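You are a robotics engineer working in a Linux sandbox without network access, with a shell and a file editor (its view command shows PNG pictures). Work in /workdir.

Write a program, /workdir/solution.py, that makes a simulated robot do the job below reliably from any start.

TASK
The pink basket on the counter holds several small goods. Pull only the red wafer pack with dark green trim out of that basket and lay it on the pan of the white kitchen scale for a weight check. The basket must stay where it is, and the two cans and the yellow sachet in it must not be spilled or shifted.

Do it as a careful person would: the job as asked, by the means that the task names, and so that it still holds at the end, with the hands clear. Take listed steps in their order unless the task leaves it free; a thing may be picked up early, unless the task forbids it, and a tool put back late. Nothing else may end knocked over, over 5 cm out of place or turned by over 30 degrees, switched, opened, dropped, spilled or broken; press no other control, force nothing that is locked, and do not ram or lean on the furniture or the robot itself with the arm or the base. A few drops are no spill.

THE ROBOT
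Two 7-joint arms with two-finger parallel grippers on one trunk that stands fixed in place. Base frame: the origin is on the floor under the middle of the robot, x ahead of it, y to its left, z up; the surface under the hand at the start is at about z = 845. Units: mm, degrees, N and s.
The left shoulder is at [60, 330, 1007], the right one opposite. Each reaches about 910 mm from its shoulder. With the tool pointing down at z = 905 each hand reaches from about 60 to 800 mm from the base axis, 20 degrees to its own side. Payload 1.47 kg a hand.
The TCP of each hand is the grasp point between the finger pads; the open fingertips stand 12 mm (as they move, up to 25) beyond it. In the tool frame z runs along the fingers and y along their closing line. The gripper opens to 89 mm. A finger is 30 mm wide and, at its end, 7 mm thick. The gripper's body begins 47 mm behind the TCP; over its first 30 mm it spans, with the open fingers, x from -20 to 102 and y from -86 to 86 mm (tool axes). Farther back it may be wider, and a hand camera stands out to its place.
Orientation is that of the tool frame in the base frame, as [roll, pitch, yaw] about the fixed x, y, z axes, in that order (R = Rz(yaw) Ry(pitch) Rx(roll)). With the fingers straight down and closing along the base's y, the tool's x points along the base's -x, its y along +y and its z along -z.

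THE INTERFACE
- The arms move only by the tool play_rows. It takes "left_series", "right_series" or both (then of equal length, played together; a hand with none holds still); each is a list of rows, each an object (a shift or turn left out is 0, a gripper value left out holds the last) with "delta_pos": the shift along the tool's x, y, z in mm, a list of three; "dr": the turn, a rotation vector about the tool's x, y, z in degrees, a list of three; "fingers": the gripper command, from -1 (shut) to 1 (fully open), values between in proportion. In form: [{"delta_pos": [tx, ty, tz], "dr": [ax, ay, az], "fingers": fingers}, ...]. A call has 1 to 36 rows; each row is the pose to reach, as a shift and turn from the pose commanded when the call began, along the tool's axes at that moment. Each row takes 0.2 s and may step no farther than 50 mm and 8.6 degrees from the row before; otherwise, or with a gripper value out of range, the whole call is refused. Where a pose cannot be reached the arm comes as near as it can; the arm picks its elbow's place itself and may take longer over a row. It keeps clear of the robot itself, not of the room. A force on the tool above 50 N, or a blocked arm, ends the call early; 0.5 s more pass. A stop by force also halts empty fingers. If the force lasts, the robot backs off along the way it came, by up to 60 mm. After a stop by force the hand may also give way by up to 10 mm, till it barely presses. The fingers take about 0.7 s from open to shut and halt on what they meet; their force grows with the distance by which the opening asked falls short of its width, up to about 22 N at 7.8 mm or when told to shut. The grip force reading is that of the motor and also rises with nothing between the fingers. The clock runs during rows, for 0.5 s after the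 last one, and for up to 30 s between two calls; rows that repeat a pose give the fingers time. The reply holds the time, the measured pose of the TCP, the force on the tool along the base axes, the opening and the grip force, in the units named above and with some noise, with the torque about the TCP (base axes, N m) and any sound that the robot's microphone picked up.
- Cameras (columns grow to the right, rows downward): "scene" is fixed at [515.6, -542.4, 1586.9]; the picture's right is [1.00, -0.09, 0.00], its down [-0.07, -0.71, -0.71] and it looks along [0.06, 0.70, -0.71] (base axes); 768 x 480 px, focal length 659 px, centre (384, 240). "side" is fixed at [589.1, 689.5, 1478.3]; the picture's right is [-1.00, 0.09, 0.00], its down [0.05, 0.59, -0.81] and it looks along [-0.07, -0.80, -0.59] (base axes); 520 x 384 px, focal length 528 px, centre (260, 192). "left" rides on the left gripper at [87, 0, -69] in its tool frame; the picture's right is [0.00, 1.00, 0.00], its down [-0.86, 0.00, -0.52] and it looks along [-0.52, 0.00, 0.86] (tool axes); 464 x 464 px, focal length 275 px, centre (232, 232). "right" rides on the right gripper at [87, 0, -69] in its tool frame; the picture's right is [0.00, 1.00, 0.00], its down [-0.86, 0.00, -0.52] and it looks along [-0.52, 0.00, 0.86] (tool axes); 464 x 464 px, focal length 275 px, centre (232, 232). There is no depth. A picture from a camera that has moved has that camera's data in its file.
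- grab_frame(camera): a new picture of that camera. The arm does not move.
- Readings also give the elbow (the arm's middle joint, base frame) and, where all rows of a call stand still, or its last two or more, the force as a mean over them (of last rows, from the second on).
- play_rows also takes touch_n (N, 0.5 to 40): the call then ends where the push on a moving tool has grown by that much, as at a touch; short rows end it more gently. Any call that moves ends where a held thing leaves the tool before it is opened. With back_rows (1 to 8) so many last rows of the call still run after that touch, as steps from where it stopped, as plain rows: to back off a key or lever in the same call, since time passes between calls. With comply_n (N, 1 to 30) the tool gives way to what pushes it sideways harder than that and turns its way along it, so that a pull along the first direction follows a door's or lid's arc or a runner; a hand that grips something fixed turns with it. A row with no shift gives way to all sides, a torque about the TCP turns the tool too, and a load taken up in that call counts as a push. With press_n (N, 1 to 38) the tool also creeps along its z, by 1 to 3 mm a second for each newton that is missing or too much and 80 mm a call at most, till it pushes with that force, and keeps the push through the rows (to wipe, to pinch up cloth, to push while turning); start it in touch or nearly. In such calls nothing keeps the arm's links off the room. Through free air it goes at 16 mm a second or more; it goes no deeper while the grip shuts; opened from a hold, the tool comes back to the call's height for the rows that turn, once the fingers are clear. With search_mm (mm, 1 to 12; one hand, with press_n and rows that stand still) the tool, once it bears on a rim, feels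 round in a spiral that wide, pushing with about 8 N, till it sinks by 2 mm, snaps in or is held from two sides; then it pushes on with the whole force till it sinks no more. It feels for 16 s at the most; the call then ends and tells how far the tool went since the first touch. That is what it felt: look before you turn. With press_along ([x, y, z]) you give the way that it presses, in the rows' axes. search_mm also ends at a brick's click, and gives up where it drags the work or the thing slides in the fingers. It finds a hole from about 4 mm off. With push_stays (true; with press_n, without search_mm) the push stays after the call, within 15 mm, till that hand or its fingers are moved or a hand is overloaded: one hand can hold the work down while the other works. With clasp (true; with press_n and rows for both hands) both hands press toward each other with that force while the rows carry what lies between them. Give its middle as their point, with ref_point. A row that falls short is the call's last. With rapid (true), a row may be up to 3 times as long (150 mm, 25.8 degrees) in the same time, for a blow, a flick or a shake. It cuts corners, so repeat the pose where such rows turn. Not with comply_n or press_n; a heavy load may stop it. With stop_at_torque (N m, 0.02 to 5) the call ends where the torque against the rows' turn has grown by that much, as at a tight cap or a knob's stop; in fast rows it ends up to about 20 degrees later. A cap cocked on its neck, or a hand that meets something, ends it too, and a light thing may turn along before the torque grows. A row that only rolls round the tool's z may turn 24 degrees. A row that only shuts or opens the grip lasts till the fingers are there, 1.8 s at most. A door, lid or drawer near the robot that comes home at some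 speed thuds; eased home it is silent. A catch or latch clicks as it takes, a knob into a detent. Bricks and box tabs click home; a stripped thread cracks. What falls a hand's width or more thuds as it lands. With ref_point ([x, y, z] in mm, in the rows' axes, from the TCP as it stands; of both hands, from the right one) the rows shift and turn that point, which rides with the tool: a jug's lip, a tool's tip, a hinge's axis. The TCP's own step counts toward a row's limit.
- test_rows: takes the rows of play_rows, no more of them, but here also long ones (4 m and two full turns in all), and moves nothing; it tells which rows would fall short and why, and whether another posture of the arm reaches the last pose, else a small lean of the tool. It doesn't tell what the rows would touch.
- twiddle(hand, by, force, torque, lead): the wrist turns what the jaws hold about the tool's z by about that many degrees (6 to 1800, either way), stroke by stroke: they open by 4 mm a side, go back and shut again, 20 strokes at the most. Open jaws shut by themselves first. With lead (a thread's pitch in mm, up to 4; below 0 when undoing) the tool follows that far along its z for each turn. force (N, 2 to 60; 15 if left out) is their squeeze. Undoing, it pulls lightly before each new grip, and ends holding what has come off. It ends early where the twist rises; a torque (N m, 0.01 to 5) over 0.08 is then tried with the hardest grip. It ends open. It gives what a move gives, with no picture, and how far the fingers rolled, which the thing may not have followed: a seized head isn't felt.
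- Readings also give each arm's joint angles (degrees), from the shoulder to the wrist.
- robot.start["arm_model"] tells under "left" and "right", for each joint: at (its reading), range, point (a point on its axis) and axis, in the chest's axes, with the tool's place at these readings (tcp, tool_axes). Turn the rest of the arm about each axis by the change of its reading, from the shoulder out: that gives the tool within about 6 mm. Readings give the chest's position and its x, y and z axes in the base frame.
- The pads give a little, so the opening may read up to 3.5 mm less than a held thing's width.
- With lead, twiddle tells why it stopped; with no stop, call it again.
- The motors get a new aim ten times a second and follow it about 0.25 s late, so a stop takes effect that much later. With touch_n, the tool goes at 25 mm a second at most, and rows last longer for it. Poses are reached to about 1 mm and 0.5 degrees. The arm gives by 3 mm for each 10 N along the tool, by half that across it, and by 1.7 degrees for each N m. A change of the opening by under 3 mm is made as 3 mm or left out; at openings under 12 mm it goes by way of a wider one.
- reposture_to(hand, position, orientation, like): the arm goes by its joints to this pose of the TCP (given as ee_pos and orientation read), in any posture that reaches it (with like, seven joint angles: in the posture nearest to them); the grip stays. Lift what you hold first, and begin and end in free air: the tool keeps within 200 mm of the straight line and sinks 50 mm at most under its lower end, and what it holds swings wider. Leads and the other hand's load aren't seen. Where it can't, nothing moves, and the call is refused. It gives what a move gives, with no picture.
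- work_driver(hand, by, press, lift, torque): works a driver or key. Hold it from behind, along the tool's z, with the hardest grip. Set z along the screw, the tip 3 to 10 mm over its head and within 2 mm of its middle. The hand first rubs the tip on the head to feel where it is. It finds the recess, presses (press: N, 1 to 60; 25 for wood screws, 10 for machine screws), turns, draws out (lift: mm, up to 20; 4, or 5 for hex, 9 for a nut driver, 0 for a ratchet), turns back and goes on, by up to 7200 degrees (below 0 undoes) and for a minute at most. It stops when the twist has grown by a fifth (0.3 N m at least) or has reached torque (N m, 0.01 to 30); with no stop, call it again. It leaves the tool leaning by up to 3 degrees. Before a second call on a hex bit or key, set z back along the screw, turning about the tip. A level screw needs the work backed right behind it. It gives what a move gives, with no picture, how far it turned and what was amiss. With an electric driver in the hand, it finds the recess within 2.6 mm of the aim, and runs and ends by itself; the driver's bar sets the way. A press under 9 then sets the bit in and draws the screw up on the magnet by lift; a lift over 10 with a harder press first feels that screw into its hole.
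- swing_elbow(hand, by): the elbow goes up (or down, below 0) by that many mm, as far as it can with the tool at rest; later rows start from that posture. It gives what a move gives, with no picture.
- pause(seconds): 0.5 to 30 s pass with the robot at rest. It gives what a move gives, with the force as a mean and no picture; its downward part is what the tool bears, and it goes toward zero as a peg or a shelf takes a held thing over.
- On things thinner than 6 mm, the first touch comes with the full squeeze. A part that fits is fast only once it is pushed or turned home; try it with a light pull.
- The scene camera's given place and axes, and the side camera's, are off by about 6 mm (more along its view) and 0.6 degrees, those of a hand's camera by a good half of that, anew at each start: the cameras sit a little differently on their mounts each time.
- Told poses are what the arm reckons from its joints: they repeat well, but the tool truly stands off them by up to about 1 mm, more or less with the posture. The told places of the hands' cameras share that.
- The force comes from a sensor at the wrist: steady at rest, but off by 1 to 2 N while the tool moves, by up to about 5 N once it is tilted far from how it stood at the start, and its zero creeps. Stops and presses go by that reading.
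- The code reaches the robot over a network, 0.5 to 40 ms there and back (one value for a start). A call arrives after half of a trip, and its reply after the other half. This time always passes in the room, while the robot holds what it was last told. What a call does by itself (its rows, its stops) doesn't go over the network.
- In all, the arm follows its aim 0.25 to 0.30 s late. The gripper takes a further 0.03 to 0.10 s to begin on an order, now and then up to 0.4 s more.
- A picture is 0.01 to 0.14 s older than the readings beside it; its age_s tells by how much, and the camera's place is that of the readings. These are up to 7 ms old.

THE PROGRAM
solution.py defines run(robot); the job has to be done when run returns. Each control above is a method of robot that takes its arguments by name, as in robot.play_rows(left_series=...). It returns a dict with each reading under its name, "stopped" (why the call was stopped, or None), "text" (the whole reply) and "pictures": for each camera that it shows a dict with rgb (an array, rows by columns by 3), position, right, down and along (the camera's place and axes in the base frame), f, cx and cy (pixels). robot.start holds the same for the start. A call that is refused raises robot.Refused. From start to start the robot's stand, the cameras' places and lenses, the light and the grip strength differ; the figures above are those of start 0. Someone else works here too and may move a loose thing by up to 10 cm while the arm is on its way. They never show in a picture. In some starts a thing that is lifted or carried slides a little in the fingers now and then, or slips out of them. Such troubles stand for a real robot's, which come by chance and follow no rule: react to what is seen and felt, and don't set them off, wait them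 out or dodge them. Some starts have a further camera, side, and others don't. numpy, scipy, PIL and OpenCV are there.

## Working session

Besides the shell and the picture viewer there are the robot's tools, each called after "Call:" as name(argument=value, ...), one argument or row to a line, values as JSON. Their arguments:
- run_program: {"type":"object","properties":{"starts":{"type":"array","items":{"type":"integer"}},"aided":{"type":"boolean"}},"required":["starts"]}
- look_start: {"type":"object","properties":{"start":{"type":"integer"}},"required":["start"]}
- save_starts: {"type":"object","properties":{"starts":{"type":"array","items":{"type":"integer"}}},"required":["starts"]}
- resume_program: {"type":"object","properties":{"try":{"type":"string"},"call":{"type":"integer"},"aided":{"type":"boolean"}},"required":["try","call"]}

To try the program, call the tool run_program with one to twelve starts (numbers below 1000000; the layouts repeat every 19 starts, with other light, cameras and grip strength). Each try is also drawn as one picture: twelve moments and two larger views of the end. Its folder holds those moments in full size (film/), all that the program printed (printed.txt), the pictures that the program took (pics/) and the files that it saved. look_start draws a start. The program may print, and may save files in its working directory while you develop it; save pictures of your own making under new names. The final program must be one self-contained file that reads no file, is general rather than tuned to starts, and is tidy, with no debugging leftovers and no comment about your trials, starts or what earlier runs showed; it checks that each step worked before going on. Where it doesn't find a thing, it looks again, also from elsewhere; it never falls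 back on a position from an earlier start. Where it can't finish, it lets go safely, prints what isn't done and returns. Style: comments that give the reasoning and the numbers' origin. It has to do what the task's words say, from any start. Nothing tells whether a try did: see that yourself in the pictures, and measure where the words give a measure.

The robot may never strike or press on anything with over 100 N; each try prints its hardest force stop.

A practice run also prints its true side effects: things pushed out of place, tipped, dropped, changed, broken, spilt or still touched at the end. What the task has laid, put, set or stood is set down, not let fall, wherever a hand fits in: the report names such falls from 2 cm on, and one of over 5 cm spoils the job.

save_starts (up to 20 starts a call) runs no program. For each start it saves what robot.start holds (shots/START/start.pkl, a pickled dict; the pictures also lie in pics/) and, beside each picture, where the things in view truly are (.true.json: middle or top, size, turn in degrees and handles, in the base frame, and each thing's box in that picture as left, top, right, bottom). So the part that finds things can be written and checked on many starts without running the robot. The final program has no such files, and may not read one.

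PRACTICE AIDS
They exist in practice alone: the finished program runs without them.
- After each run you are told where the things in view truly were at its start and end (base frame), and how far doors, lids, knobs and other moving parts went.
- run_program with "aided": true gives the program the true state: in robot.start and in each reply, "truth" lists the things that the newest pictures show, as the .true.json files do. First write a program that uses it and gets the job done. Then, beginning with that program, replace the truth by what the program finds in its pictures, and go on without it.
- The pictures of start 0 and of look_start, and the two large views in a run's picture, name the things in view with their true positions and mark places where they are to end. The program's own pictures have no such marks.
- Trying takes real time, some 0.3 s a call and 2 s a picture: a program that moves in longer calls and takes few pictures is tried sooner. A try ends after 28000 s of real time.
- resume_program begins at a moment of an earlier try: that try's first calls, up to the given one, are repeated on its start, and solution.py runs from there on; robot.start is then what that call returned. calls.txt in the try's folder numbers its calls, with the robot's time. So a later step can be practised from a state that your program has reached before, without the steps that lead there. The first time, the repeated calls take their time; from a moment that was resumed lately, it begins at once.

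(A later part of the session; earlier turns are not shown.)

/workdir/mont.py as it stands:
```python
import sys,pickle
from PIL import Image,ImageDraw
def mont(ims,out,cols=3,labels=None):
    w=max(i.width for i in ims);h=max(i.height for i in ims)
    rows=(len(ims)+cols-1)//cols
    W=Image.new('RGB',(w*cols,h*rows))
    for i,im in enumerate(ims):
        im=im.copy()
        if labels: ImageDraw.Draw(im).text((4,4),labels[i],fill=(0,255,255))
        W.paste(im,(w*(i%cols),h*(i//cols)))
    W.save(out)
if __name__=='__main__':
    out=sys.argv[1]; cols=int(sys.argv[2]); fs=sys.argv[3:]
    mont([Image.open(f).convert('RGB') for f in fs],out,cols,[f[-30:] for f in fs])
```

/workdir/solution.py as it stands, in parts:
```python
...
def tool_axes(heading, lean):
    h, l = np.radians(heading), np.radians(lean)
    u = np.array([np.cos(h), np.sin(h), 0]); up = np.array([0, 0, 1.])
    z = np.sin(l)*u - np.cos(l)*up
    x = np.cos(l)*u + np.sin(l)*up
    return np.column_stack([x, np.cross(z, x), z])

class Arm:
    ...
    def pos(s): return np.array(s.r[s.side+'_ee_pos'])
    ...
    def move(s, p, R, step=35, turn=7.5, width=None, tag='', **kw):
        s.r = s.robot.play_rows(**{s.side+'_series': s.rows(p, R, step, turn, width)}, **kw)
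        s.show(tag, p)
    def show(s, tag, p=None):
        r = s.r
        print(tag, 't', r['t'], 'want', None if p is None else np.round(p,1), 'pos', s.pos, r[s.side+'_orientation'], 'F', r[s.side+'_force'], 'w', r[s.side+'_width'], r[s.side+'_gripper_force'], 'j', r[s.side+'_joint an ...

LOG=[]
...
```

View /tmp/a.png

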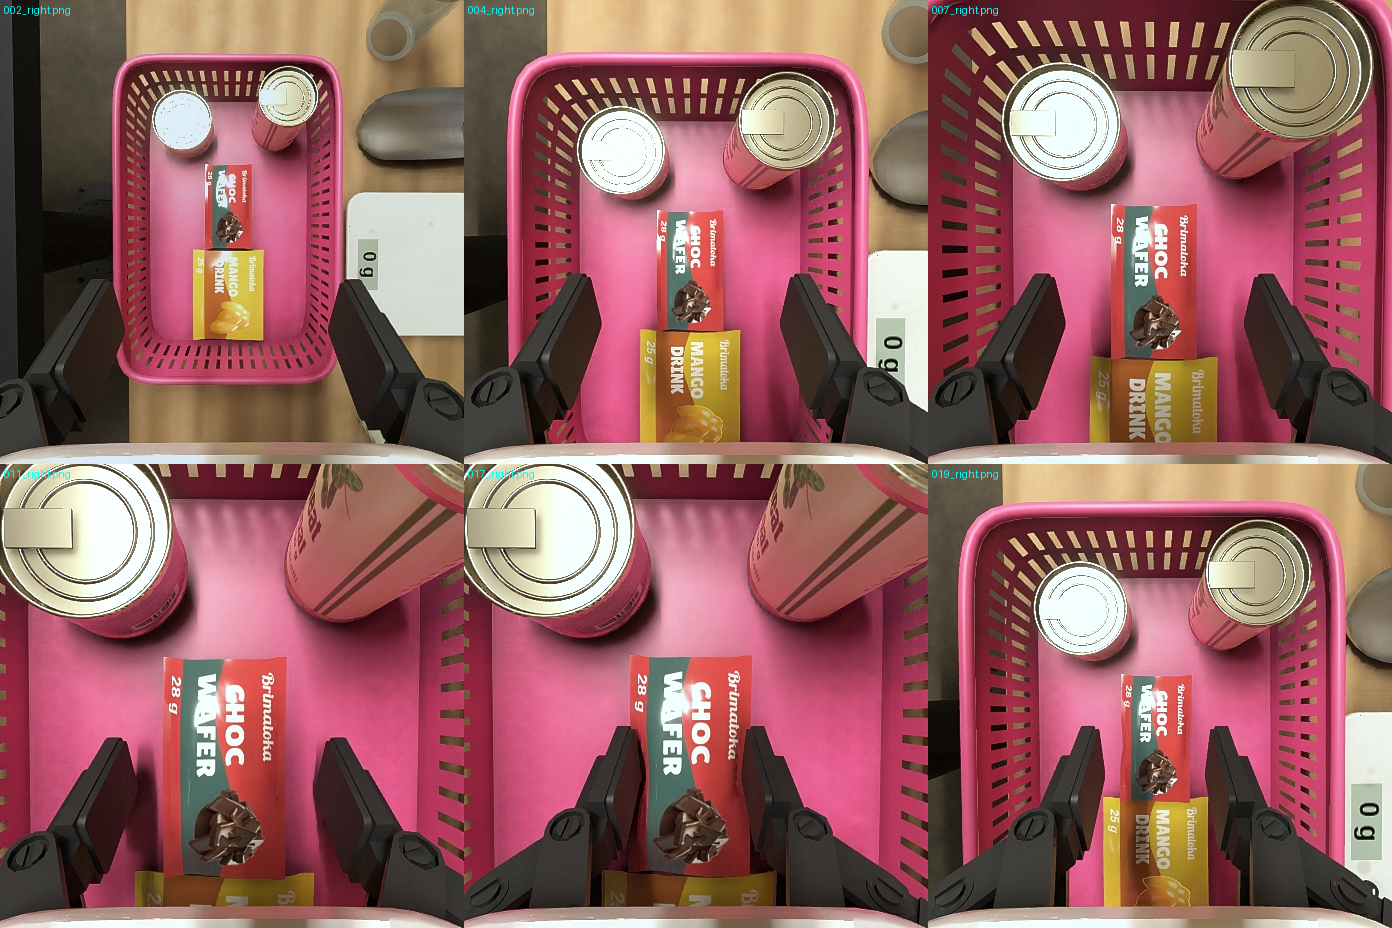

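```bash
cd /workdir; cat runs/002_start0/calls.txt | cut -c1-150; sed -n '1,/^LOG=/p' solution.py > base.py; cat base.py > solution.py; cat >> solution.py <<'E'
def run(robot):
    T = {}
    def upd(r, tag=''):
        tr = r.get('truth')
        if isinstance(tr, dict): tr = tr['things']
        for t in tr or []:
            k = t['name']
            if k.startswith('soy'): continue
            if k in T and {a:b for a,b in T[k].items() if a!='box'} != {a:b for a,b in t.items() if a!='box'}:
                print('   CHANGED', tag, t)
            T[k] = t
    def look(cam, tag):
        r = robot.grab_frame(camera=cam); upd(r, tag)
        LOG.append((tag, cam, r['pictures'][cam], dict(T), {k:v for k,v in r.items() if k not in('pictures','truth')}))
        pickle.dump(LOG, open('log.pkl','wb'))
    upd(robot.start)
    a = Arm(robot, 'right')
    p = a.pos; R = a.R; L=30
    for w in (48, 44, 40, 36, 32, 28, 24, 20):
        a.move(p, R, width=w, tag='close%d' % w); upd(a.r)
        look('right', 'gripped%d'%w)
        if a.r['right_gripper_force']>5: break
    a.move([p[0], p[1], 970], R, tag='lift', step=20); upd(a.r)
    look('right', 'lifted'); look('left','lifted'); look('side','lifted')
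    g = np.array([773,0,863.])
    h = np.degrees(np.arctan2(g[1]+330, g[0]-60))
    R = tool_axes(h, L); u = np.array([np.cos(np.radians(h)), np.sin(np.radians(h)), 0])
    p = g - 3*u
    a.move([p[0], p[1], 970], R, tag='carry', step=25); upd(a.r)
    look('right', 'carried'); look('scene', 'carried')
    a.move([p[0], p[1], 905], R, tag='lower', step=20); upd(a.r)
    a.move([p[0], p[1], 880], R, tag='touch', step=2, touch_n=2); upd(a.r)
    look('right', 'set'); look('scene', 'set')
    a.move(a.pos, a.R, width=80, tag='open'); upd(a.r)
    a.move([p[0]-30*u[0], p[1]-30*u[1], 1000], R, tag='away', step=20); upd(a.r)
    look('right', 'away'); look('scene', 'away')
E
```

```text
1 3.4 s play_rows
2 3.4 s grab_frame
3 4.8 s play_rows
4 4.8 s grab_frame
5 5.8 s play_rows
6 5.9 s grab_frame
7 7.3 s play_rows
8 9.9 s play_rows
9 10.7 s play_rows
10 10.7 s grab_frame
11 11.7 s play_rows
12 12.7 s play_rows
13 14.0 s play_rows
14 15.0 s play_rows
15 15.0 s grab_frame
16 16.6 s play_rows
17 16.7 s grab_frame
18 16.8 s test_rows
19 19.7 s play_rows
20 19.7 s grab_frame
21 19.8 s grab_frame
22 21.3 s play_rows
23 23.4 s play_rows
24 23.4 s grab_frame
25 23.5 s grab_frame
26 24.8 s play_rows
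27 26.6 s play_rows
28 26.6 s grab_frame
29 26.6 s grab_frame
```

Call:
resume_program(
  try="002_start0",
  call=12,
  aided=true,
)

```text
start 0: the program ran to its end; ended at 35 s after 31 calls; force stops 0; side effects: none; picture: runs/003_start0/film.png
truly, at the start (base frame, mm): wafer pack middle [505.0, 68.0, 859.0], turned -90.0 degrees; kitchen scale pan top [773.0, 0.0, 863.0], turned -90.0 degrees; liver spread can middle [455.0, 160.0, 867.0], turned -90.0 degrees; mango drink sachet middle [505.0, -38.0, 853.0], turned -90.0 degrees; meat loaf can middle [560.0, 163.0, 891.0], turned -90.0 degrees; pink basket middle [505.0, 50.0, 879.0], turned -90.0 degrees; fish sauce cap middle [690.0, -180.0, 1011.0], turned -50.0 degrees; soy sauce cap middle [680.0, -265.0, 1033.0], turned -160.0 degrees; refill bottle cap middle [700.0, 275.0, 1033.0], turned -90.0 degrees; fish sauce bottle middle [690.0, -180.0, 930.0], turned -50.0 degrees; soy sauce cap middle [695.0, -350.0, 1033.0], turned 70.0 degrees; soy sauce bottle middle [680.0, -265.0, 942.0], turned -160.0 degrees; empty refill bottle middle [700.0, 275.0, 942.0], turned -90.0 degrees; kitchen scale tare button middle [669.0, -55.0, 864.0], slid to -0.0 (shut 0.0, open 2.0); soy sauce cap middle [685.0, -430.0, 1033.0], turned 25.0 degrees; soy sauce bottle middle [695.0, -350.0, 942.0], turned 70.0 degrees
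truly, at the end (base frame, mm): wafer pack middle [774.0, 0.0, 872.0]; kitchen scale pan top [773.0, 0.0, 863.0], turned -90.0 degrees; liver spread can middle [456.0, 160.0, 867.0], turned -90.0 degrees; mango drink sachet middle [506.0, -38.0, 853.0], turned -90.0 degrees; meat loaf can middle [561.0, 163.0, 891.0], turned -90.0 degrees; pink basket middle [506.0, 50.0, 879.0], turned -90.0 degrees; kitchen scale middle [755.0, 0.0, 854.0], turned -90.0 degrees; kitchen scale tare button middle [669.0, -55.0, 864.0], slid to -0.0 (shut 0.0, open 2.0); fish sauce cap middle [690.0, -180.0, 1011.0], turned -50.0 degrees; fish sauce bottle middle [690.0, -180.0, 930.0], turned -50.0 degrees; sponge middle [860.0, -135.0, 861.0], turned 0.0 degrees; rice scoop middle [770.0, 160.0, 866.0], turned 2.0 degrees; soy sauce cap middle [680.0, -265.0, 1033.0], turned -160.0 degrees; tuna can middle [810.0, -245.0, 893.0], turned -165.0 degrees; soy sauce bottle middle [680.0, -265.0, 942.0], turned -160.0 degrees; refill bottle cap middle [700.0, 275.0, 1033.0], turned -90.0 degrees
truly, parts that move: kitchen scale tare button slides from 0 (shut) to 2 (open) mm: -0 at the start, -0 to -0 on the way, -0 at the end; left counter cupboard door turns from 0 (shut) to 108 (open) degrees: 0 at the start, 0 to 0 on the way, 0 at the end
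pos [ 7.703e+02 -9.000e-01  9.701e+02] [179.9, -30.1, 24.9] F [0.2, -0.2, -0.6] w 19.5 0.3 j [44.7, 49.9, -35.2, 61.6, 35.0, 46.7, -15.7] elbow [260.1, -174.0, 1163.0] stop None []
   CHANGED  {'name': 'wafer pack', 'centre': [776.0, 0.0, 948.0], 'corners': [[827.0, -8.0, 941.0], [807.0, 43.0, 942.0], [725.0, 8.0, 949.0], [744.0, -42.0, 951.0]], 'top_z': 963.0}
   CHANGED carried {'name': 'wafer pack', 'centre': [776.0, 0.0, 948.0], 'corners': [[827.0, -8.0, 942.0], [807.0, 43.0, 942.0], [725.0, 8.0, 949.0], [744.0, -43.0, 951.0]], 'top_z': 963.0}
   CHANGED carried {'name': 'wafer pack', 'centre': [776.0, 0.0, 948.0], 'corners': [[828.0, -8.0, 942.0], [807.0, 43.0, 943.0], [726.0, 8.0, 949.0], [744.0, -42.0, 952.0]], 'top_z': 964.0}
lower t 27.8 want [770.3  -1.3 905. ] pos [ 7.699e+02 -9.000e-01  9.053e+02] [179.9, -30.1, 25.0] F [-0.4, -0.3, -0.5] w 19.5 0.5 j [45.8, 53.2, -34.2, 66.9, 39.3, 39.0, -19.3] elbow [263.1, -163.9, 1148.1] stop None []
   CHANGED  {'name': 'wafer pack', 'centre': [775.0, 0.0, 883.0], 'corners': [[827.0, -8.0, 876.0], [806.0, 43.0, 877.0], [725.0, 8.0, 884.0], [744.0, -42.0, 886.0]], 'top_z': 898.0}
touch t 30.4 want [770.3  -1.3 880. ] pos [ 7.700e+02 -6.000e-01  8.922e+02] [179.9, -30.2, 25.0] F [-0.1, -0.3, 1.7] w 19.5 0.8 j [45.6, 54.0, -33.4, 67.5, 39.6, 37.4, -19.8] elbow [265.1, -163.2, 1144.0] stop stopped in row 10 (right hand): the force on the tool changed by as much as was asked; the commanded pose now lies on the row's line, as far along as the tool got []
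   CHANGED  {'name': 'wafer pack', 'centre': [775.0, 0.0, 871.0], 'corners': [[827.0, -8.0, 867.0], [807.0, 43.0, 869.0], [725.0, 8.0, 870.0], [744.0, -42.0, 873.0]], 'top_z': 885.0}
open t 31.9 want [ 7.700e+02 -6.000e-01  8.922e+02] pos [769.8  -0.9 892. ] [-179.4, -30.0, 24.7] F [0.2, -0.2, 0.0] w 79.6 0.1 j [45.2, 53.9, -33.0, 67.3, 39.9, 37.8, -20.0] elbow [265.1, -164.0, 1144.0] stop None []
   CHANGED  {'name': 'wafer pack', 'centre': [775.0, 0.0, 872.0], 'corners': [[829.0, -5.0, 871.0], [807.0, 45.0, 870.0], [721.0, 5.0, 871.0], [743.0, -45.0, 871.0]], 'top_z': 885.0}
away t 34.4 want [ 743.1  -13.9 1000. ] pos [ 742.8  -13.5 1000.3] [179.6, -29.9, 24.6] F [0.4, -0.2, -0.1] w 79.6 0.1 j [49.7, 41.6, -37.8, 71.4, 32.7, 45.8, -15.8] elbow [231.0, -179.0, 1199.2] stop None []
   CHANGED  {'name': 'wafer pack', 'centre': [774.0, 0.0, 872.0], 'corners': [[829.0, -5.0, 871.0], [806.0, 45.0, 870.0], [720.0, 5.0, 871.0], [743.0, -45.0, 871.0]], 'top_z': 884.0}
```

```bash
cd /workdir/runs/003_start0; cut -c1-220 printed.txt | grep -v "pink basket\|can'\|sachet" | head -40; ls pics; cd pics; python3 /workdir/mont.py /tmp/a.png 4 $(ls *_right.png | tail -12)
```

```text
close48 t 13.9 want [505.4  64.4 877.5] pos [505.4  64.4 877.6] [-180.0, -29.9, 90.2] F [0.1, 0.1, -0.4] w 48.0 0.1 j [51.0, 21.4, -16.8, 111.3, 49.9, 40.5, -90.8] elbow [168.9, -220.0, 1261.9] stop None []
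   CHANGED  {'name': 'wafer pack', 'centre': [506.0, 68.0, 857.0], 'corners': [[533.0, 18.0, 858.0], [533.0, 118.0, 858.0], [479.0, 118.0, 857.0], [478.0, 19.0, 857.0]], 'top_z': 867.0}
close44 t 14.9 want [505.4  64.4 877.5] pos [505.4  64.4 877.6] [-180.0, -29.9, 90.2] F [0.1, 0.0, -0.3] w 43.3 0.6 j [51.0, 21.4, -16.8, 111.3, 49.9, 40.5, -90.8] elbow [168.9, -220.0, 1261.9] stop None []
   CHANGED  {'name': 'wafer pack', 'centre': [506.0, 68.0, 857.0], 'corners': [[533.0, 19.0, 859.0], [534.0, 118.0, 858.0], [479.0, 118.0, 857.0], [479.0, 20.0, 856.0]], 'top_z': 867.0}
close40 t 15.9 want [505.4  64.4 877.5] pos [505.4  64.4 877.6] [-180.0, -29.9, 90.2] F [0.2, 0.1, -0.1] w 39.8 0.3 j [51.0, 21.4, -16.8, 111.3, 49.9, 40.5, -90.8] elbow [168.9, -220.0, 1261.9] stop None []
   CHANGED  {'name': 'wafer pack', 'centre': [506.0, 68.0, 857.0], 'corners': [[534.0, 19.0, 857.0], [534.0, 117.0, 858.0], [479.0, 117.0, 857.0], [479.0, 20.0, 857.0]], 'top_z': 868.0}
close36 t 16.9 want [505.4  64.4 877.5] pos [505.4  64.4 877.8] [-180.0, -29.9, 90.2] F [0.2, 0.0, 0.0] w 35.9 0.8 j [51.0, 21.4, -16.8, 111.3, 49.9, 40.6, -90.8] elbow [168.0, -220.0, 1262.1] stop None []
   CHANGED  {'name': 'wafer pack', 'centre': [506.0, 69.0, 857.0], 'corners': [[533.0, 20.0, 858.0], [534.0, 117.0, 858.0], [479.0, 117.0, 857.0], [479.0, 21.0, 857.0]], 'top_z': 868.0}
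close32 t 18.0 want [505.4  64.4 877.5] pos [505.2  64.5 877.6] [-180.0, -30.0, 90.2] F [-0.5, 0.4, 2.1] w 31.6 1.7 j [50.9, 21.4, -16.8, 111.2, 49.9, 40.6, -90.9] elbow [168.9, -220.2, 1261.1] stop None []
   CHANGED  {'name': 'wafer pack', 'centre': [507.0, 69.0, 857.0], 'corners': [[534.0, 21.0, 858.0], [535.0, 116.0, 859.0], [480.0, 117.0, 857.0], [479.0, 22.0, 857.0]], 'top_z': 868.0}
close28 t 19.3 want [505.4  64.4 877.5] pos [505.   64.6 877.8] [-179.8, -30.0, 90.1] F [-1.0, 0.3, 3.1] w 27.7 1.5 j [50.9, 21.4, -16.8, 111.2, 49.9, 40.8, -90.8] elbow [168.9, -220.2, 1261.1] stop None []
   CHANGED  {'name': 'wafer pack', 'centre': [507.0, 69.0, 858.0], 'corners': [[533.0, 22.0, 859.0], [535.0, 115.0, 858.0], [480.0, 117.0, 855.0], [479.0, 23.0, 857.0]], 'top_z': 869.0}
close24 t 20.7 want [505.4  64.4 877.5] pos [505.8  64.6 877.9] [-179.8, -30.0, 90.1] F [-1.0, 0.4, 2.7] w 24.6 1.0 j [50.8, 21.5, -16.8, 111.0, 50.0, 40.9, -90.9] elbow [168.9, -220.2, 1261.1] stop None []
   CHANGED  {'name': 'wafer pack', 'centre': [507.0, 69.0, 858.0], 'corners': [[533.0, 22.0, 859.0], [535.0, 115.0, 859.0], [480.0, 116.0, 856.0], [479.0, 24.0, 855.0]], 'top_z': 870.0}
close20 t 21.5 want [505.4  64.4 877.5] pos [506.1  64.4 877.8] [179.7, -29.7, 90.3] F [0.5, 0.8, 3.8] w 19.5 1.3 j [51.1, 21.4, -16.9, 111.2, 49.4, 40.4, -90.5] elbow [168.1, -220.0, 1262.3] stop None []
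   CHANGED  {'name': 'wafer pack', 'centre': [507.0, 69.0, 858.0], 'corners': [[533.0, 23.0, 857.0], [535.0, 113.0, 857.0], [480.0, 115.0, 857.0], [479.0, 26.0, 857.0]], 'top_z': 871.0}
   CHANGED gripped20 {'name': 'wafer pack', 'centre': [507.0, 69.0, 858.0], 'corners': [[534.0, 23.0, 857.0], [535.0, 113.0, 857.0], [480.0, 115.0, 857.0], [480.0, 26.0, 857.0]], 'top_z': 871.0}
lift t 23.1 want [505.4  64.4 970. ] pos [505.   63.9 968.1] [-179.7, -29.7, 89.9] F [0.1, 0.1, -0.8] w 19.9 1.6 j [51.6, 13.8, -18.8, 106.9, 39.3, 49.5, -79.4] elbow [147.0, -247.9, 1280.2] stop None []
   CHANGED  {'name': 'wafer pack', 'centre': [506.0, 68.0, 947.0], 'corners': [[533.0, 23.0, 948.0], [533.0, 113.0, 947.0], [478.0, 114.0, 945.0], [479.0, 25.0, 947.0]], 'top_z': 961.0}
   CHANGED lifted {'name': 'wafer pack', 'centre': [506.0, 68.0, 948.0], 'corners': [[533.0, 23.0, 948.0], [533.0, 113.0, 947.0], [478.0, 114.0, 945.0], [479.0, 25.0, 947.0]], 'top_z': 961.0}
   CHANGED lifted {'name': 'wafer pack', 'centre': [506.0, 68.0, 948.0], 'corners': [[533.0, 23.0, 948.0], [533.0, 113.0, 947.0], [478.0, 114.0, 946.0], [479.0, 25.0, 947.0]], 'top_z': 961.0}
carry t 26.2 want [770.3  -1.3 970. ] pos [ 7.703e+02 -9.000e-01  9.701e+02] [179.9, -30.1, 24.9] F [0.2, -0.2, -0.6] w 19.5 0.3 j [44.7, 49.9, -35.2, 61.6, 35.0, 46.7, -15.7] elbow [260.1, -174.0, 1163.0] stop None []
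   CHANGED  {'name': 'wafer pack', 'centre': [776.0, 0.0, 948.0], 'corners': [[827.0, -8.0, 941.0], [807.0, 43.0, 942.0], [725.0, 8.0, 949.0], [744.0, -42.0, 951.0]], 'top_z': 963.0}
   CHANGED carried {'name': 'wafer pack', 'centre': [776.0, 0.0, 948.0], 'corners': [[827.0, -8.0, 942.0], [807.0, 43.0, 942.0], [725.0, 8.0, 949.0], [744.0, -43.0, 951.0]], 'top_z': 963.0}
   CHANGED carried {'name': 'wafer pack', 'centre': [776.0, 0.0, 948.0], 'corners': [[828.0, -8.0, 942.0], [807.0, 43.0, 943.0], [726.0, 8.0, 949.0], [744.0, -42.0, 952.0]], 'top_z': 964.0}
lower t 27.8 want [770.3  -1.3 905. ] pos [ 7.699e+02 -9.000e-01  9.053e+02] [179.9, -30.1, 25.0] F [-0.4, -0.3, -0.5] w 19.5 0.5 j [45.8, 53.2, -34.2, 66.9, 39.3, 39.0, -19.3] elbow [263.1, -163.9, 1148.1] stop None []
   CHANGED  {'name': 'wafer pack', 'centre': [775.0, 0.0, 883.0], 'corners': [[827.0, -8.0, 876.0], [806.0, 43.0, 877.0], [725.0, 8.0, 884.0], [744.0, -42.0, 886.0]], 'top_z': 898.0}
touch t 30.4 want [770.3  -1.3 880. ] pos [ 7.700e+02 -6.000e-01  8.922e+02] [179.9, -30.2, 25.0] F [-0.1, -0.3, 1.7] w 19.5 0.8 j [45.6, 54.0, -33.4, 67.5, 39.6, 37.4, -19.8] elbow [265.1, -163.2, 1144.0] stop stopped i
   CHANGED  {'name': 'wafer pack', 'centre': [775.0, 0.0, 871.0], 'corners': [[827.0, -8.0, 867.0], [807.0, 43.0, 869.0], [725.0, 8.0, 870.0], [744.0, -42.0, 873.0]], 'top_z': 885.0}
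open t 31.9 want [ 7.700e+02 -6.000e-01  8.922e+02] pos [769.8  -0.9 892. ] [-179.4, -30.0, 24.7] F [0.2, -0.2, 0.0] w 79.6 0.1 j [45.2, 53.9, -33.0, 67.3, 39.9, 37.8, -20.0] elbow [265.1, -164.0, 1144.0] stop None []
   CHANGED  {'name': 'wafer pack', 'centre': [775.0, 0.0, 872.0], 'corners': [[829.0, -5.0, 871.0], [807.0, 45.0, 870.0], [721.0, 5.0, 871.0], [743.0, -45.0, 871.0]], 'top_z': 885.0}
away t 34.4 want [ 743.1  -13.9 1000. ] pos [ 742.8  -13.5 1000.3] [179.6, -29.9, 24.6] F [0.4, -0.2, -0.1] w 79.6 0.1 j [49.7, 41.6, -37.8, 71.4, 32.7, 45.8, -15.8] elbow [231.0, -179.0, 1199.2] stop None []
   CHANGED  {'name': 'wafer pack', 'centre': [774.0, 0.0, 872.0], 'corners': [[829.0, -5.0, 871.0], [806.0, 45.0, 870.0], [720.0, 5.0, 871.0], [743.0, -45.0, 871.0]], 'top_z': 884.0}
017_right.json
017_right.png
019_right.json
019_right.png
021_right.json
021_right.png
024_right.json
024_right.png
026_right.json
026_right.png
028_right.json
028_right.png
030_right.json
030_right.png
032_right.json
032_right.png
035_right.json
035_right.png
036_left.json
036_left.png
037_side.json
037_side.png
039_right.json
039_right.png
040_scene.json
040_scene.png
043_right.json
043_right.png
044_scene.json
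044_scene.png
047_right.json
047_right.png
048_scene.json
048_scene.png
```

View /tmp/a.png

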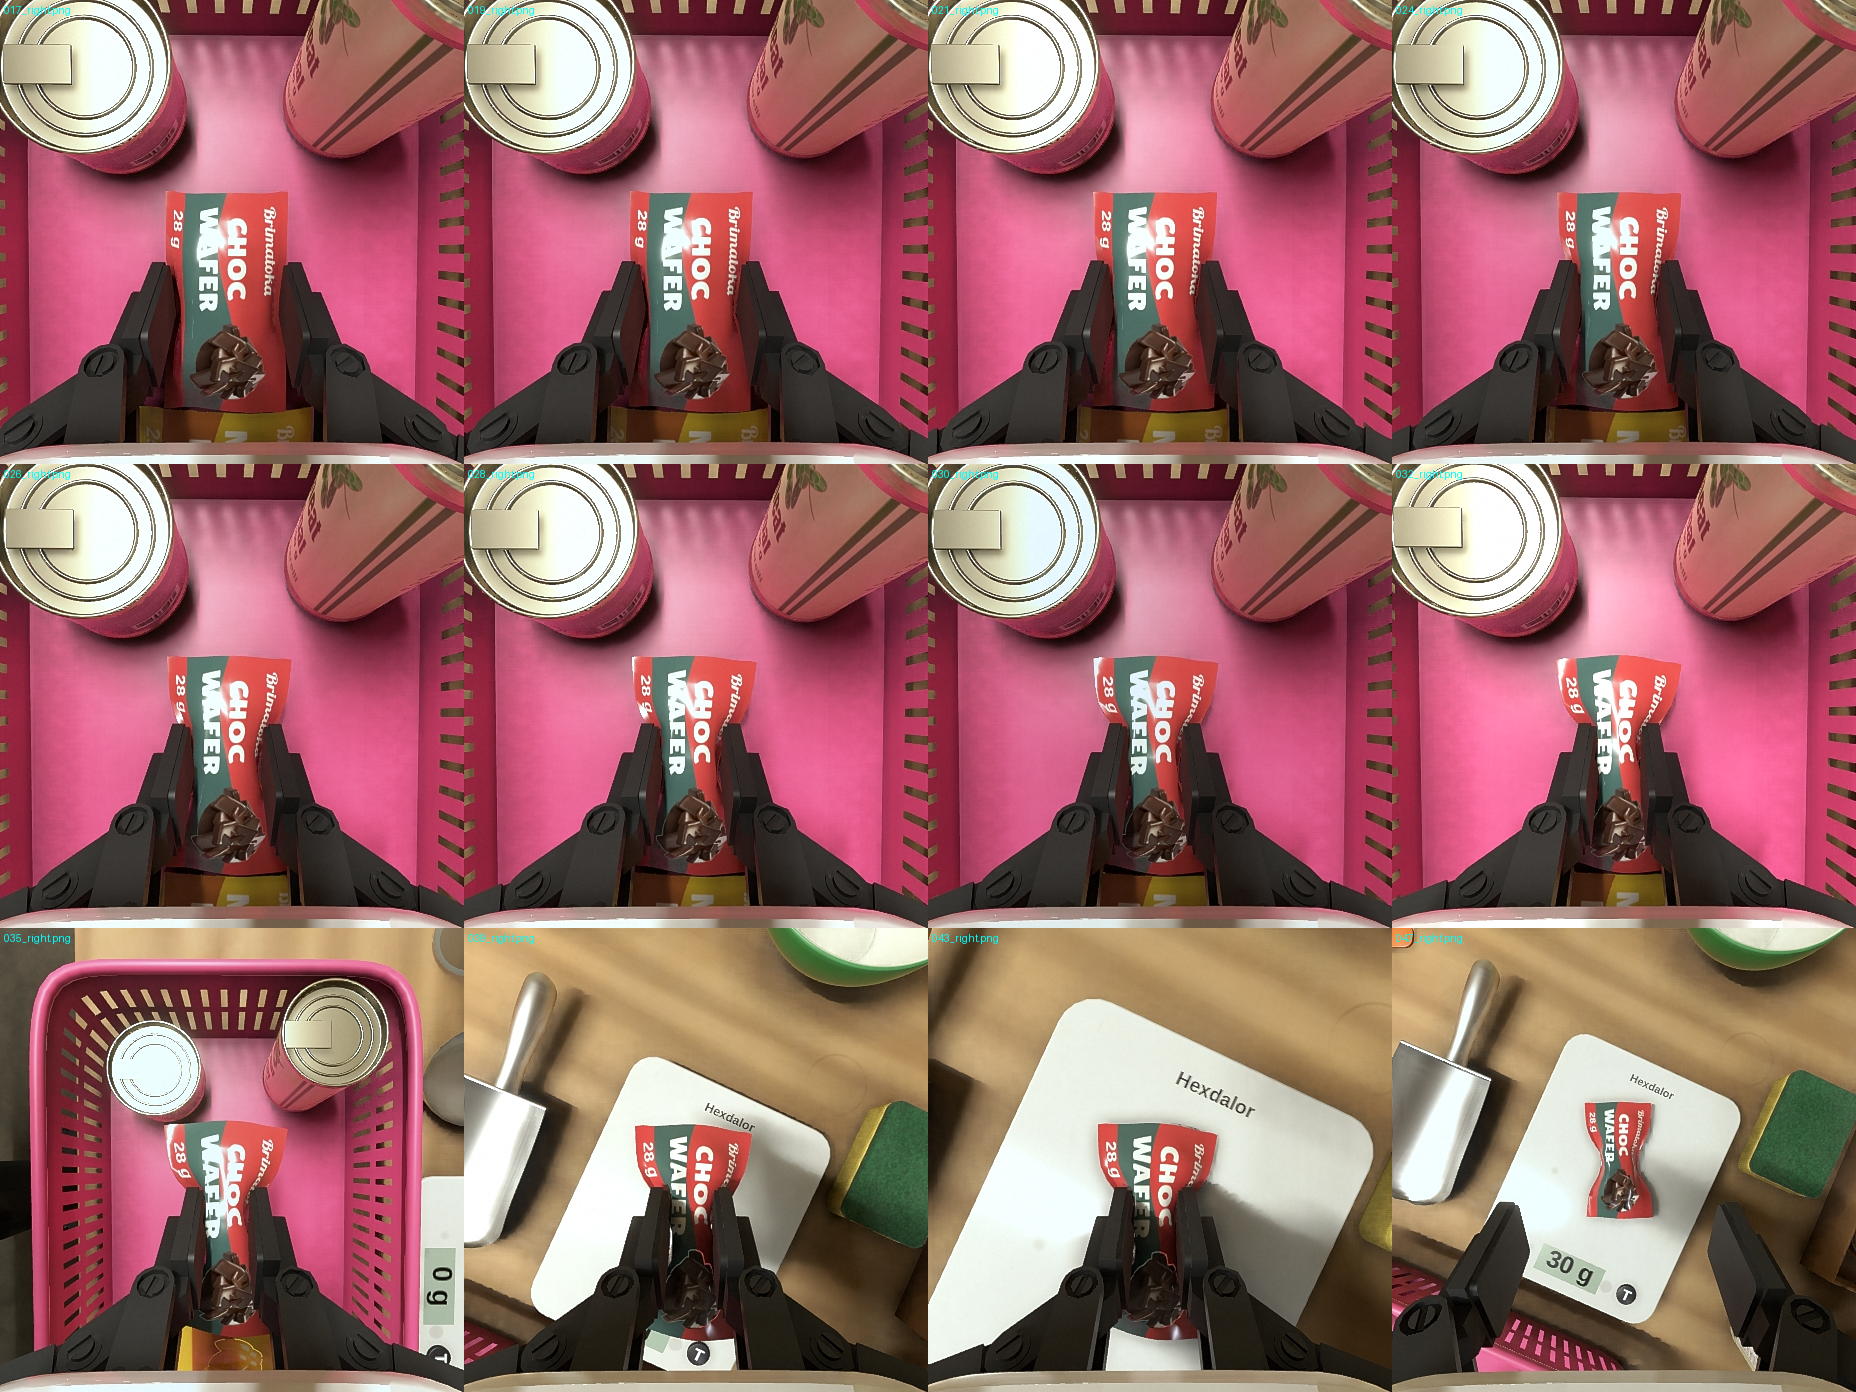

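```bash
cd /workdir; cat base.py > solution.py; cat >> solution.py <<'E'
def run(robot):
    T = {}
    def upd(r, tag=''):
        tr = r.get('truth')
        if isinstance(tr, dict): tr = tr['things']
        for t in tr or []:
            k = t['name']
            if k!='wafer pack': continue
            if k in T and {a:b for a,b in T[k].items() if a!='box'} != {a:b for a,b in t.items() if a!='box'}:
                print('   CHANGED', tag, t)
            T[k] = t
    def look(cam, tag):
        r = robot.grab_frame(camera=cam); upd(r, tag)
    upd(robot.start)
    a = Arm(robot, 'right')
    p = a.pos.copy(); R = a.R; L=30
    p[2]=878.5
    for w in (42, 38, 34, 30, 26):
        a.move(p, R, width=w, tag='close%d' % w); upd(a.r)
        a.move(p+[0,0,40], R, tag='lift', step=15); upd(a.r)
        a.r=robot.pause(seconds=2); a.show('pause'); upd(a.r)
        look('right', 'lifted%d'%w)
        a.move(p, R, tag='down', step=15); upd(a.r)
        a.move(p, R, width=70, tag='open'); upd(a.r)
        a.r=robot.pause(seconds=1)
        look('right', 'open%d'%w)
E
```

```text
(no output)
```

Call:
resume_program(
  try="002_start0",
  call=12,
  aided=true,
)

```text
start 0: the program ran to its end; ended at 58 s after 40 calls; force stops 0; side effects: none; picture: runs/004_start0/film.png
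truly, at the start (base frame, mm): wafer pack middle [505.0, 68.0, 859.0], turned -90.0 degrees; kitchen scale pan top [773.0, 0.0, 863.0], turned -90.0 degrees; liver spread can middle [455.0, 160.0, 867.0], turned -90.0 degrees; mango drink sachet middle [505.0, -38.0, 853.0], turned -90.0 degrees; meat loaf can middle [560.0, 163.0, 891.0], turned -90.0 degrees; pink basket middle [505.0, 50.0, 879.0], turned -90.0 degrees; fish sauce cap middle [690.0, -180.0, 1011.0], turned -50.0 degrees; soy sauce cap middle [680.0, -265.0, 1033.0], turned -160.0 degrees; refill bottle cap middle [700.0, 275.0, 1033.0], turned -90.0 degrees; fish sauce bottle middle [690.0, -180.0, 930.0], turned -50.0 degrees; soy sauce cap middle [695.0, -350.0, 1033.0], turned 70.0 degrees; soy sauce bottle middle [680.0, -265.0, 942.0], turned -160.0 degrees; empty refill bottle middle [700.0, 275.0, 942.0], turned -90.0 degrees; kitchen scale tare button middle [669.0, -55.0, 864.0], slid to -0.0 (shut 0.0, open 2.0); soy sauce cap middle [685.0, -430.0, 1033.0], turned 25.0 degrees; soy sauce bottle middle [695.0, -350.0, 942.0], turned 70.0 degrees
truly, at the end (base frame, mm): wafer pack middle [507.0, 65.0, 858.0]; kitchen scale pan top [773.0, 0.0, 863.0], turned -90.0 degrees; liver spread can middle [455.0, 160.0, 867.0], turned -90.0 degrees; mango drink sachet middle [505.0, -38.0, 853.0], turned -90.0 degrees; meat loaf can middle [560.0, 163.0, 891.0], turned -90.0 degrees; pink basket middle [505.0, 50.0, 879.0], turned -90.0 degrees; kitchen scale tare button middle [669.0, -55.0, 864.0], slid to -0.0 (shut 0.0, open 2.0); kitchen scale middle [755.0, 0.0, 854.0], turned -90.0 degrees; rice scoop middle [770.0, 160.0, 866.0], turned 2.0 degrees; empty refill bottle middle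 [700.0, 275.0, 942.0], turned -90.0 degrees; fish sauce bottle middle [690.0, -180.0, 930.0], turned -50.0 degrees; refill bottle cap middle [700.0, 275.0, 1033.0], turned -90.0 degrees; fish sauce cap middle [690.0, -180.0, 1011.0], turned -50.0 degrees; credit slip middle [700.0, 372.0, 846.0], its own corners [[635.0, 336.0, 845.0], [762.0, 332.0, 845.0], [765.0, 408.0, 845.0], [638.0, 412.0, 845.0]], 100% lying open; soy sauce bottle middle [680.0, -265.0, 942.0], turned -160.0 degrees; soy sauce cap middle [680.0, -265.0, 1033.0], turned -160.0 degrees
truly, parts that move: kitchen scale tare button slides from 0 (shut) to 2 (open) mm: -0 at the start, -0 to -0 on the way, -0 at the end
ED  {'name': 'wafer pack', 'centre': [507.0, 64.0, 858.0], 'corners': [[535.0, 16.0, 859.0], [535.0, 112.0, 858.0], [480.0, 112.0, 857.0], [481.0, 14.0, 856.0]], 'top_z': 869.0}
   CHANGED open30 {'name': 'wafer pack', 'centre': [507.0, 64.0, 858.0], 'corners': [[535.0, 15.0, 859.0], [535.0, 112.0, 857.0], [480.0, 112.0, 857.0], [481.0, 14.0, 856.0]], 'top_z': 869.0}
close26 t 50.4 want [505.4  64.4 878.5] pos [505.5  64.3 878.6] [180.0, -29.5, 90.2] F [0.4, 0.1, 0.4] w 26.1 1.2 j [49.9, 21.2, -15.6, 111.2, 48.5, 40.5, -89.8] elbow [169.0, -222.1, 1261.9] stop None []
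   CHANGED  {'name': 'wafer pack', 'centre': [507.0, 64.0, 858.0], 'corners': [[535.0, 18.0, 857.0], [535.0, 110.0, 857.0], [480.0, 111.0, 858.0], [480.0, 18.0, 858.0]], 'top_z': 870.0}
lift t 51.5 want [505.4  64.4 918.5] pos [504.9  64.  918.1] [-179.9, -30.0, 90.2] F [0.2, 0.1, -0.4] w 26.1 0.6 j [50.1, 17.4, -16.5, 110.1, 44.4, 43.9, -85.5] elbow [158.1, -236.0, 1271.9] stop None []
   CHANGED  {'name': 'wafer pack', 'centre': [506.0, 65.0, 896.0], 'corners': [[534.0, 18.0, 896.0], [534.0, 109.0, 895.0], [480.0, 111.0, 898.0], [479.0, 18.0, 895.0]], 'top_z': 909.0}
pause t 54.1 want None pos [505.   64.  918.1] [-179.9, -30.0, 90.2] F [0.3, -0.1, -0.4] w 26.1 1.3 j [50.1, 17.4, -16.5, 110.1, 44.4, 43.9, -85.4] elbow [158.1, -236.0, 1271.9] stop None []
   CHANGED  {'name': 'wafer pack', 'centre': [506.0, 65.0, 896.0], 'corners': [[534.0, 18.0, 896.0], [534.0, 109.0, 895.0], [480.0, 111.0, 898.0], [479.0, 18.0, 894.0]], 'top_z': 908.0}
down t 55.3 want [505.4  64.4 878.5] pos [505.6  64.9 878.9] [-179.9, -30.0, 90.2] F [0.7, 0.2, 1.3] w 26.1 0.1 j [51.3, 21.3, -17.3, 111.1, 50.0, 40.9, -90.8] elbow [167.9, -220.2, 1262.2] stop None []
   CHANGED  {'name': 'wafer pack', 'centre': [507.0, 65.0, 858.0], 'corners': [[534.0, 19.0, 857.0], [535.0, 110.0, 859.0], [480.0, 112.0, 859.0], [480.0, 19.0, 857.0]], 'top_z': 870.0}
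open t 56.6 want [505.4  64.4 878.5] pos [505.3  64.8 878.2] [-179.9, -30.0, 90.2] F [0.3, -0.1, -0.1] w 69.4 0.0 j [51.2, 21.4, -17.2, 111.2, 50.0, 40.8, -90.9] elbow [168.1, -220.0, 1261.0] stop None []
   CHANGED  {'name': 'wafer pack', 'centre': [507.0, 65.0, 858.0], 'corners': [[534.0, 17.0, 860.0], [534.0, 113.0, 858.0], [480.0, 113.0, 858.0], [479.0, 17.0, 857.0]], 'top_z': 869.0}
   CHANGED open26 {'name': 'wafer pack', 'centre': [507.0, 65.0, 858.0], 'corners': [[534.0, 17.0, 859.0], [534.0, 114.0, 858.0], [479.0, 113.0, 857.0], [479.0, 17.0, 857.0]], 'top_z': 869.0}
```

```bash
cd /workdir/runs/004_start0; cut -c1-200 printed.txt | sed 's/ j \[.*//' | grep -A1 -E "^(close|pause)" | grep -v '^--' ; cd pics; python3 /workdir/mont.py /tmp/a.png 4 $(ls *_right.png | tail -10)
```

```text
close42 t 14.0 want [505.4  64.4 878.5] pos [505.3  64.4 878.6] [-180.0, -29.9, 90.2] F [0.1, 0.2, 0.0] w 42.1 0.7
   CHANGED  {'name': 'wafer pack', 'centre': [506.0, 68.0, 858.0], 'corners': [[533.0, 19.0, 859.0], [534.0, 118.0, 858.0], [479.0, 118.0, 856.0], [479.0, 20.0, 857.0]], 'top_z': 868.0}
pause t 17.7 want None pos [505.3  64.1 918.3] [-180.0, -29.9, 90.2] F [0.3, 0.4, 0.0] w 42.1 0.1
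   CHANGED  {'name': 'wafer pack', 'centre': [509.0, 59.0, 858.0], 'corners': [[541.0, 12.0, 859.0], [531.0, 111.0, 858.0], [478.0, 106.0, 857.0], [487.0, 6.0, 858.0]], 'top_z': 867.0}
close38 t 23.0 want [505.4  64.4 878.5] pos [505.4  64.6 878.4] [180.0, -29.9, 90.2] F [0.2, 0.1, 0.3] w 38.2 0.3
   CHANGED  {'name': 'wafer pack', 'centre': [508.0, 60.0, 857.0], 'corners': [[538.0, 13.0, 859.0], [535.0, 108.0, 857.0], [480.0, 108.0, 854.0], [484.0, 9.0, 857.0]], 'top_z': 868.0}
pause t 26.7 want None pos [505.5  64.7 918.5] [180.0, -29.9, 90.2] F [0.0, 0.3, -0.4] w 38.2 0.9
   CHANGED  {'name': 'wafer pack', 'centre': [507.0, 61.0, 892.0], 'corners': [[535.0, 13.0, 889.0], [534.0, 109.0, 893.0], [480.0, 109.0, 891.0], [480.0, 12.0, 889.0]], 'top_z': 905.0}
close34 t 32.1 want [505.4  64.4 878.5] pos [505.   64.3 878.4] [180.0, -29.5, 90.1] F [0.3, 0.1, 0.5] w 32.4 0.3
   CHANGED  {'name': 'wafer pack', 'centre': [507.0, 61.0, 858.0], 'corners': [[535.0, 15.0, 858.0], [535.0, 108.0, 858.0], [480.0, 109.0, 856.0], [480.0, 13.0, 856.0]], 'top_z': 868.0}
pause t 35.8 want None pos [505.3  63.9 918.7] [-180.0, -29.9, 90.2] F [0.2, 0.2, -0.4] w 32.0 1.0
   CHANGED  {'name': 'wafer pack', 'centre': [508.0, 62.0, 895.0], 'corners': [[536.0, 16.0, 890.0], [535.0, 108.0, 896.0], [481.0, 109.0, 897.0], [481.0, 13.0, 892.0]], 'top_z': 907.0}
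close30 t 41.2 want [505.4  64.4 878.5] pos [505.   63.7 878.6] [-180.0, -30.1, 90.2] F [0.3, 0.3, 0.4] w 28.5 1.4
   CHANGED  {'name': 'wafer pack', 'centre': [507.0, 63.0, 858.0], 'corners': [[535.0, 16.0, 859.0], [535.0, 109.0, 856.0], [481.0, 110.0, 860.0], [480.0, 15.0, 856.0]], 'top_z': 869.0}
pause t 44.9 want None pos [505.7  65.1 918.7] [-180.0, -29.6, 90.2] F [0.2, 0.1, -0.2] w 28.1 1.2
   CHANGED  {'name': 'wafer pack', 'centre': [508.0, 64.0, 897.0], 'corners': [[536.0, 18.0, 898.0], [536.0, 109.0, 897.0], [482.0, 111.0, 899.0], [481.0, 17.0, 894.0]], 'top_z': 909.0}
close26 t 50.4 want [505.4  64.4 878.5] pos [505.5  64.3 878.6] [180.0, -29.5, 90.2] F [0.4, 0.1, 0.4] w 26.1 1.2
   CHANGED  {'name': 'wafer pack', 'centre': [507.0, 64.0, 858.0], 'corners': [[535.0, 18.0, 857.0], [535.0, 110.0, 857.0], [480.0, 111.0, 858.0], [480.0, 18.0, 858.0]], 'top_z': 870.0}
pause t 54.1 want None pos [505.   64.  918.1] [-179.9, -30.0, 90.2] F [0.3, -0.1, -0.4] w 26.1 1.3
   CHANGED  {'name': 'wafer pack', 'centre': [506.0, 65.0, 896.0], 'corners': [[534.0, 18.0, 896.0], [534.0, 109.0, 895.0], [480.0, 111.0, 898.0], [479.0, 18.0, 894.0]], 'top_z': 908.0}
```

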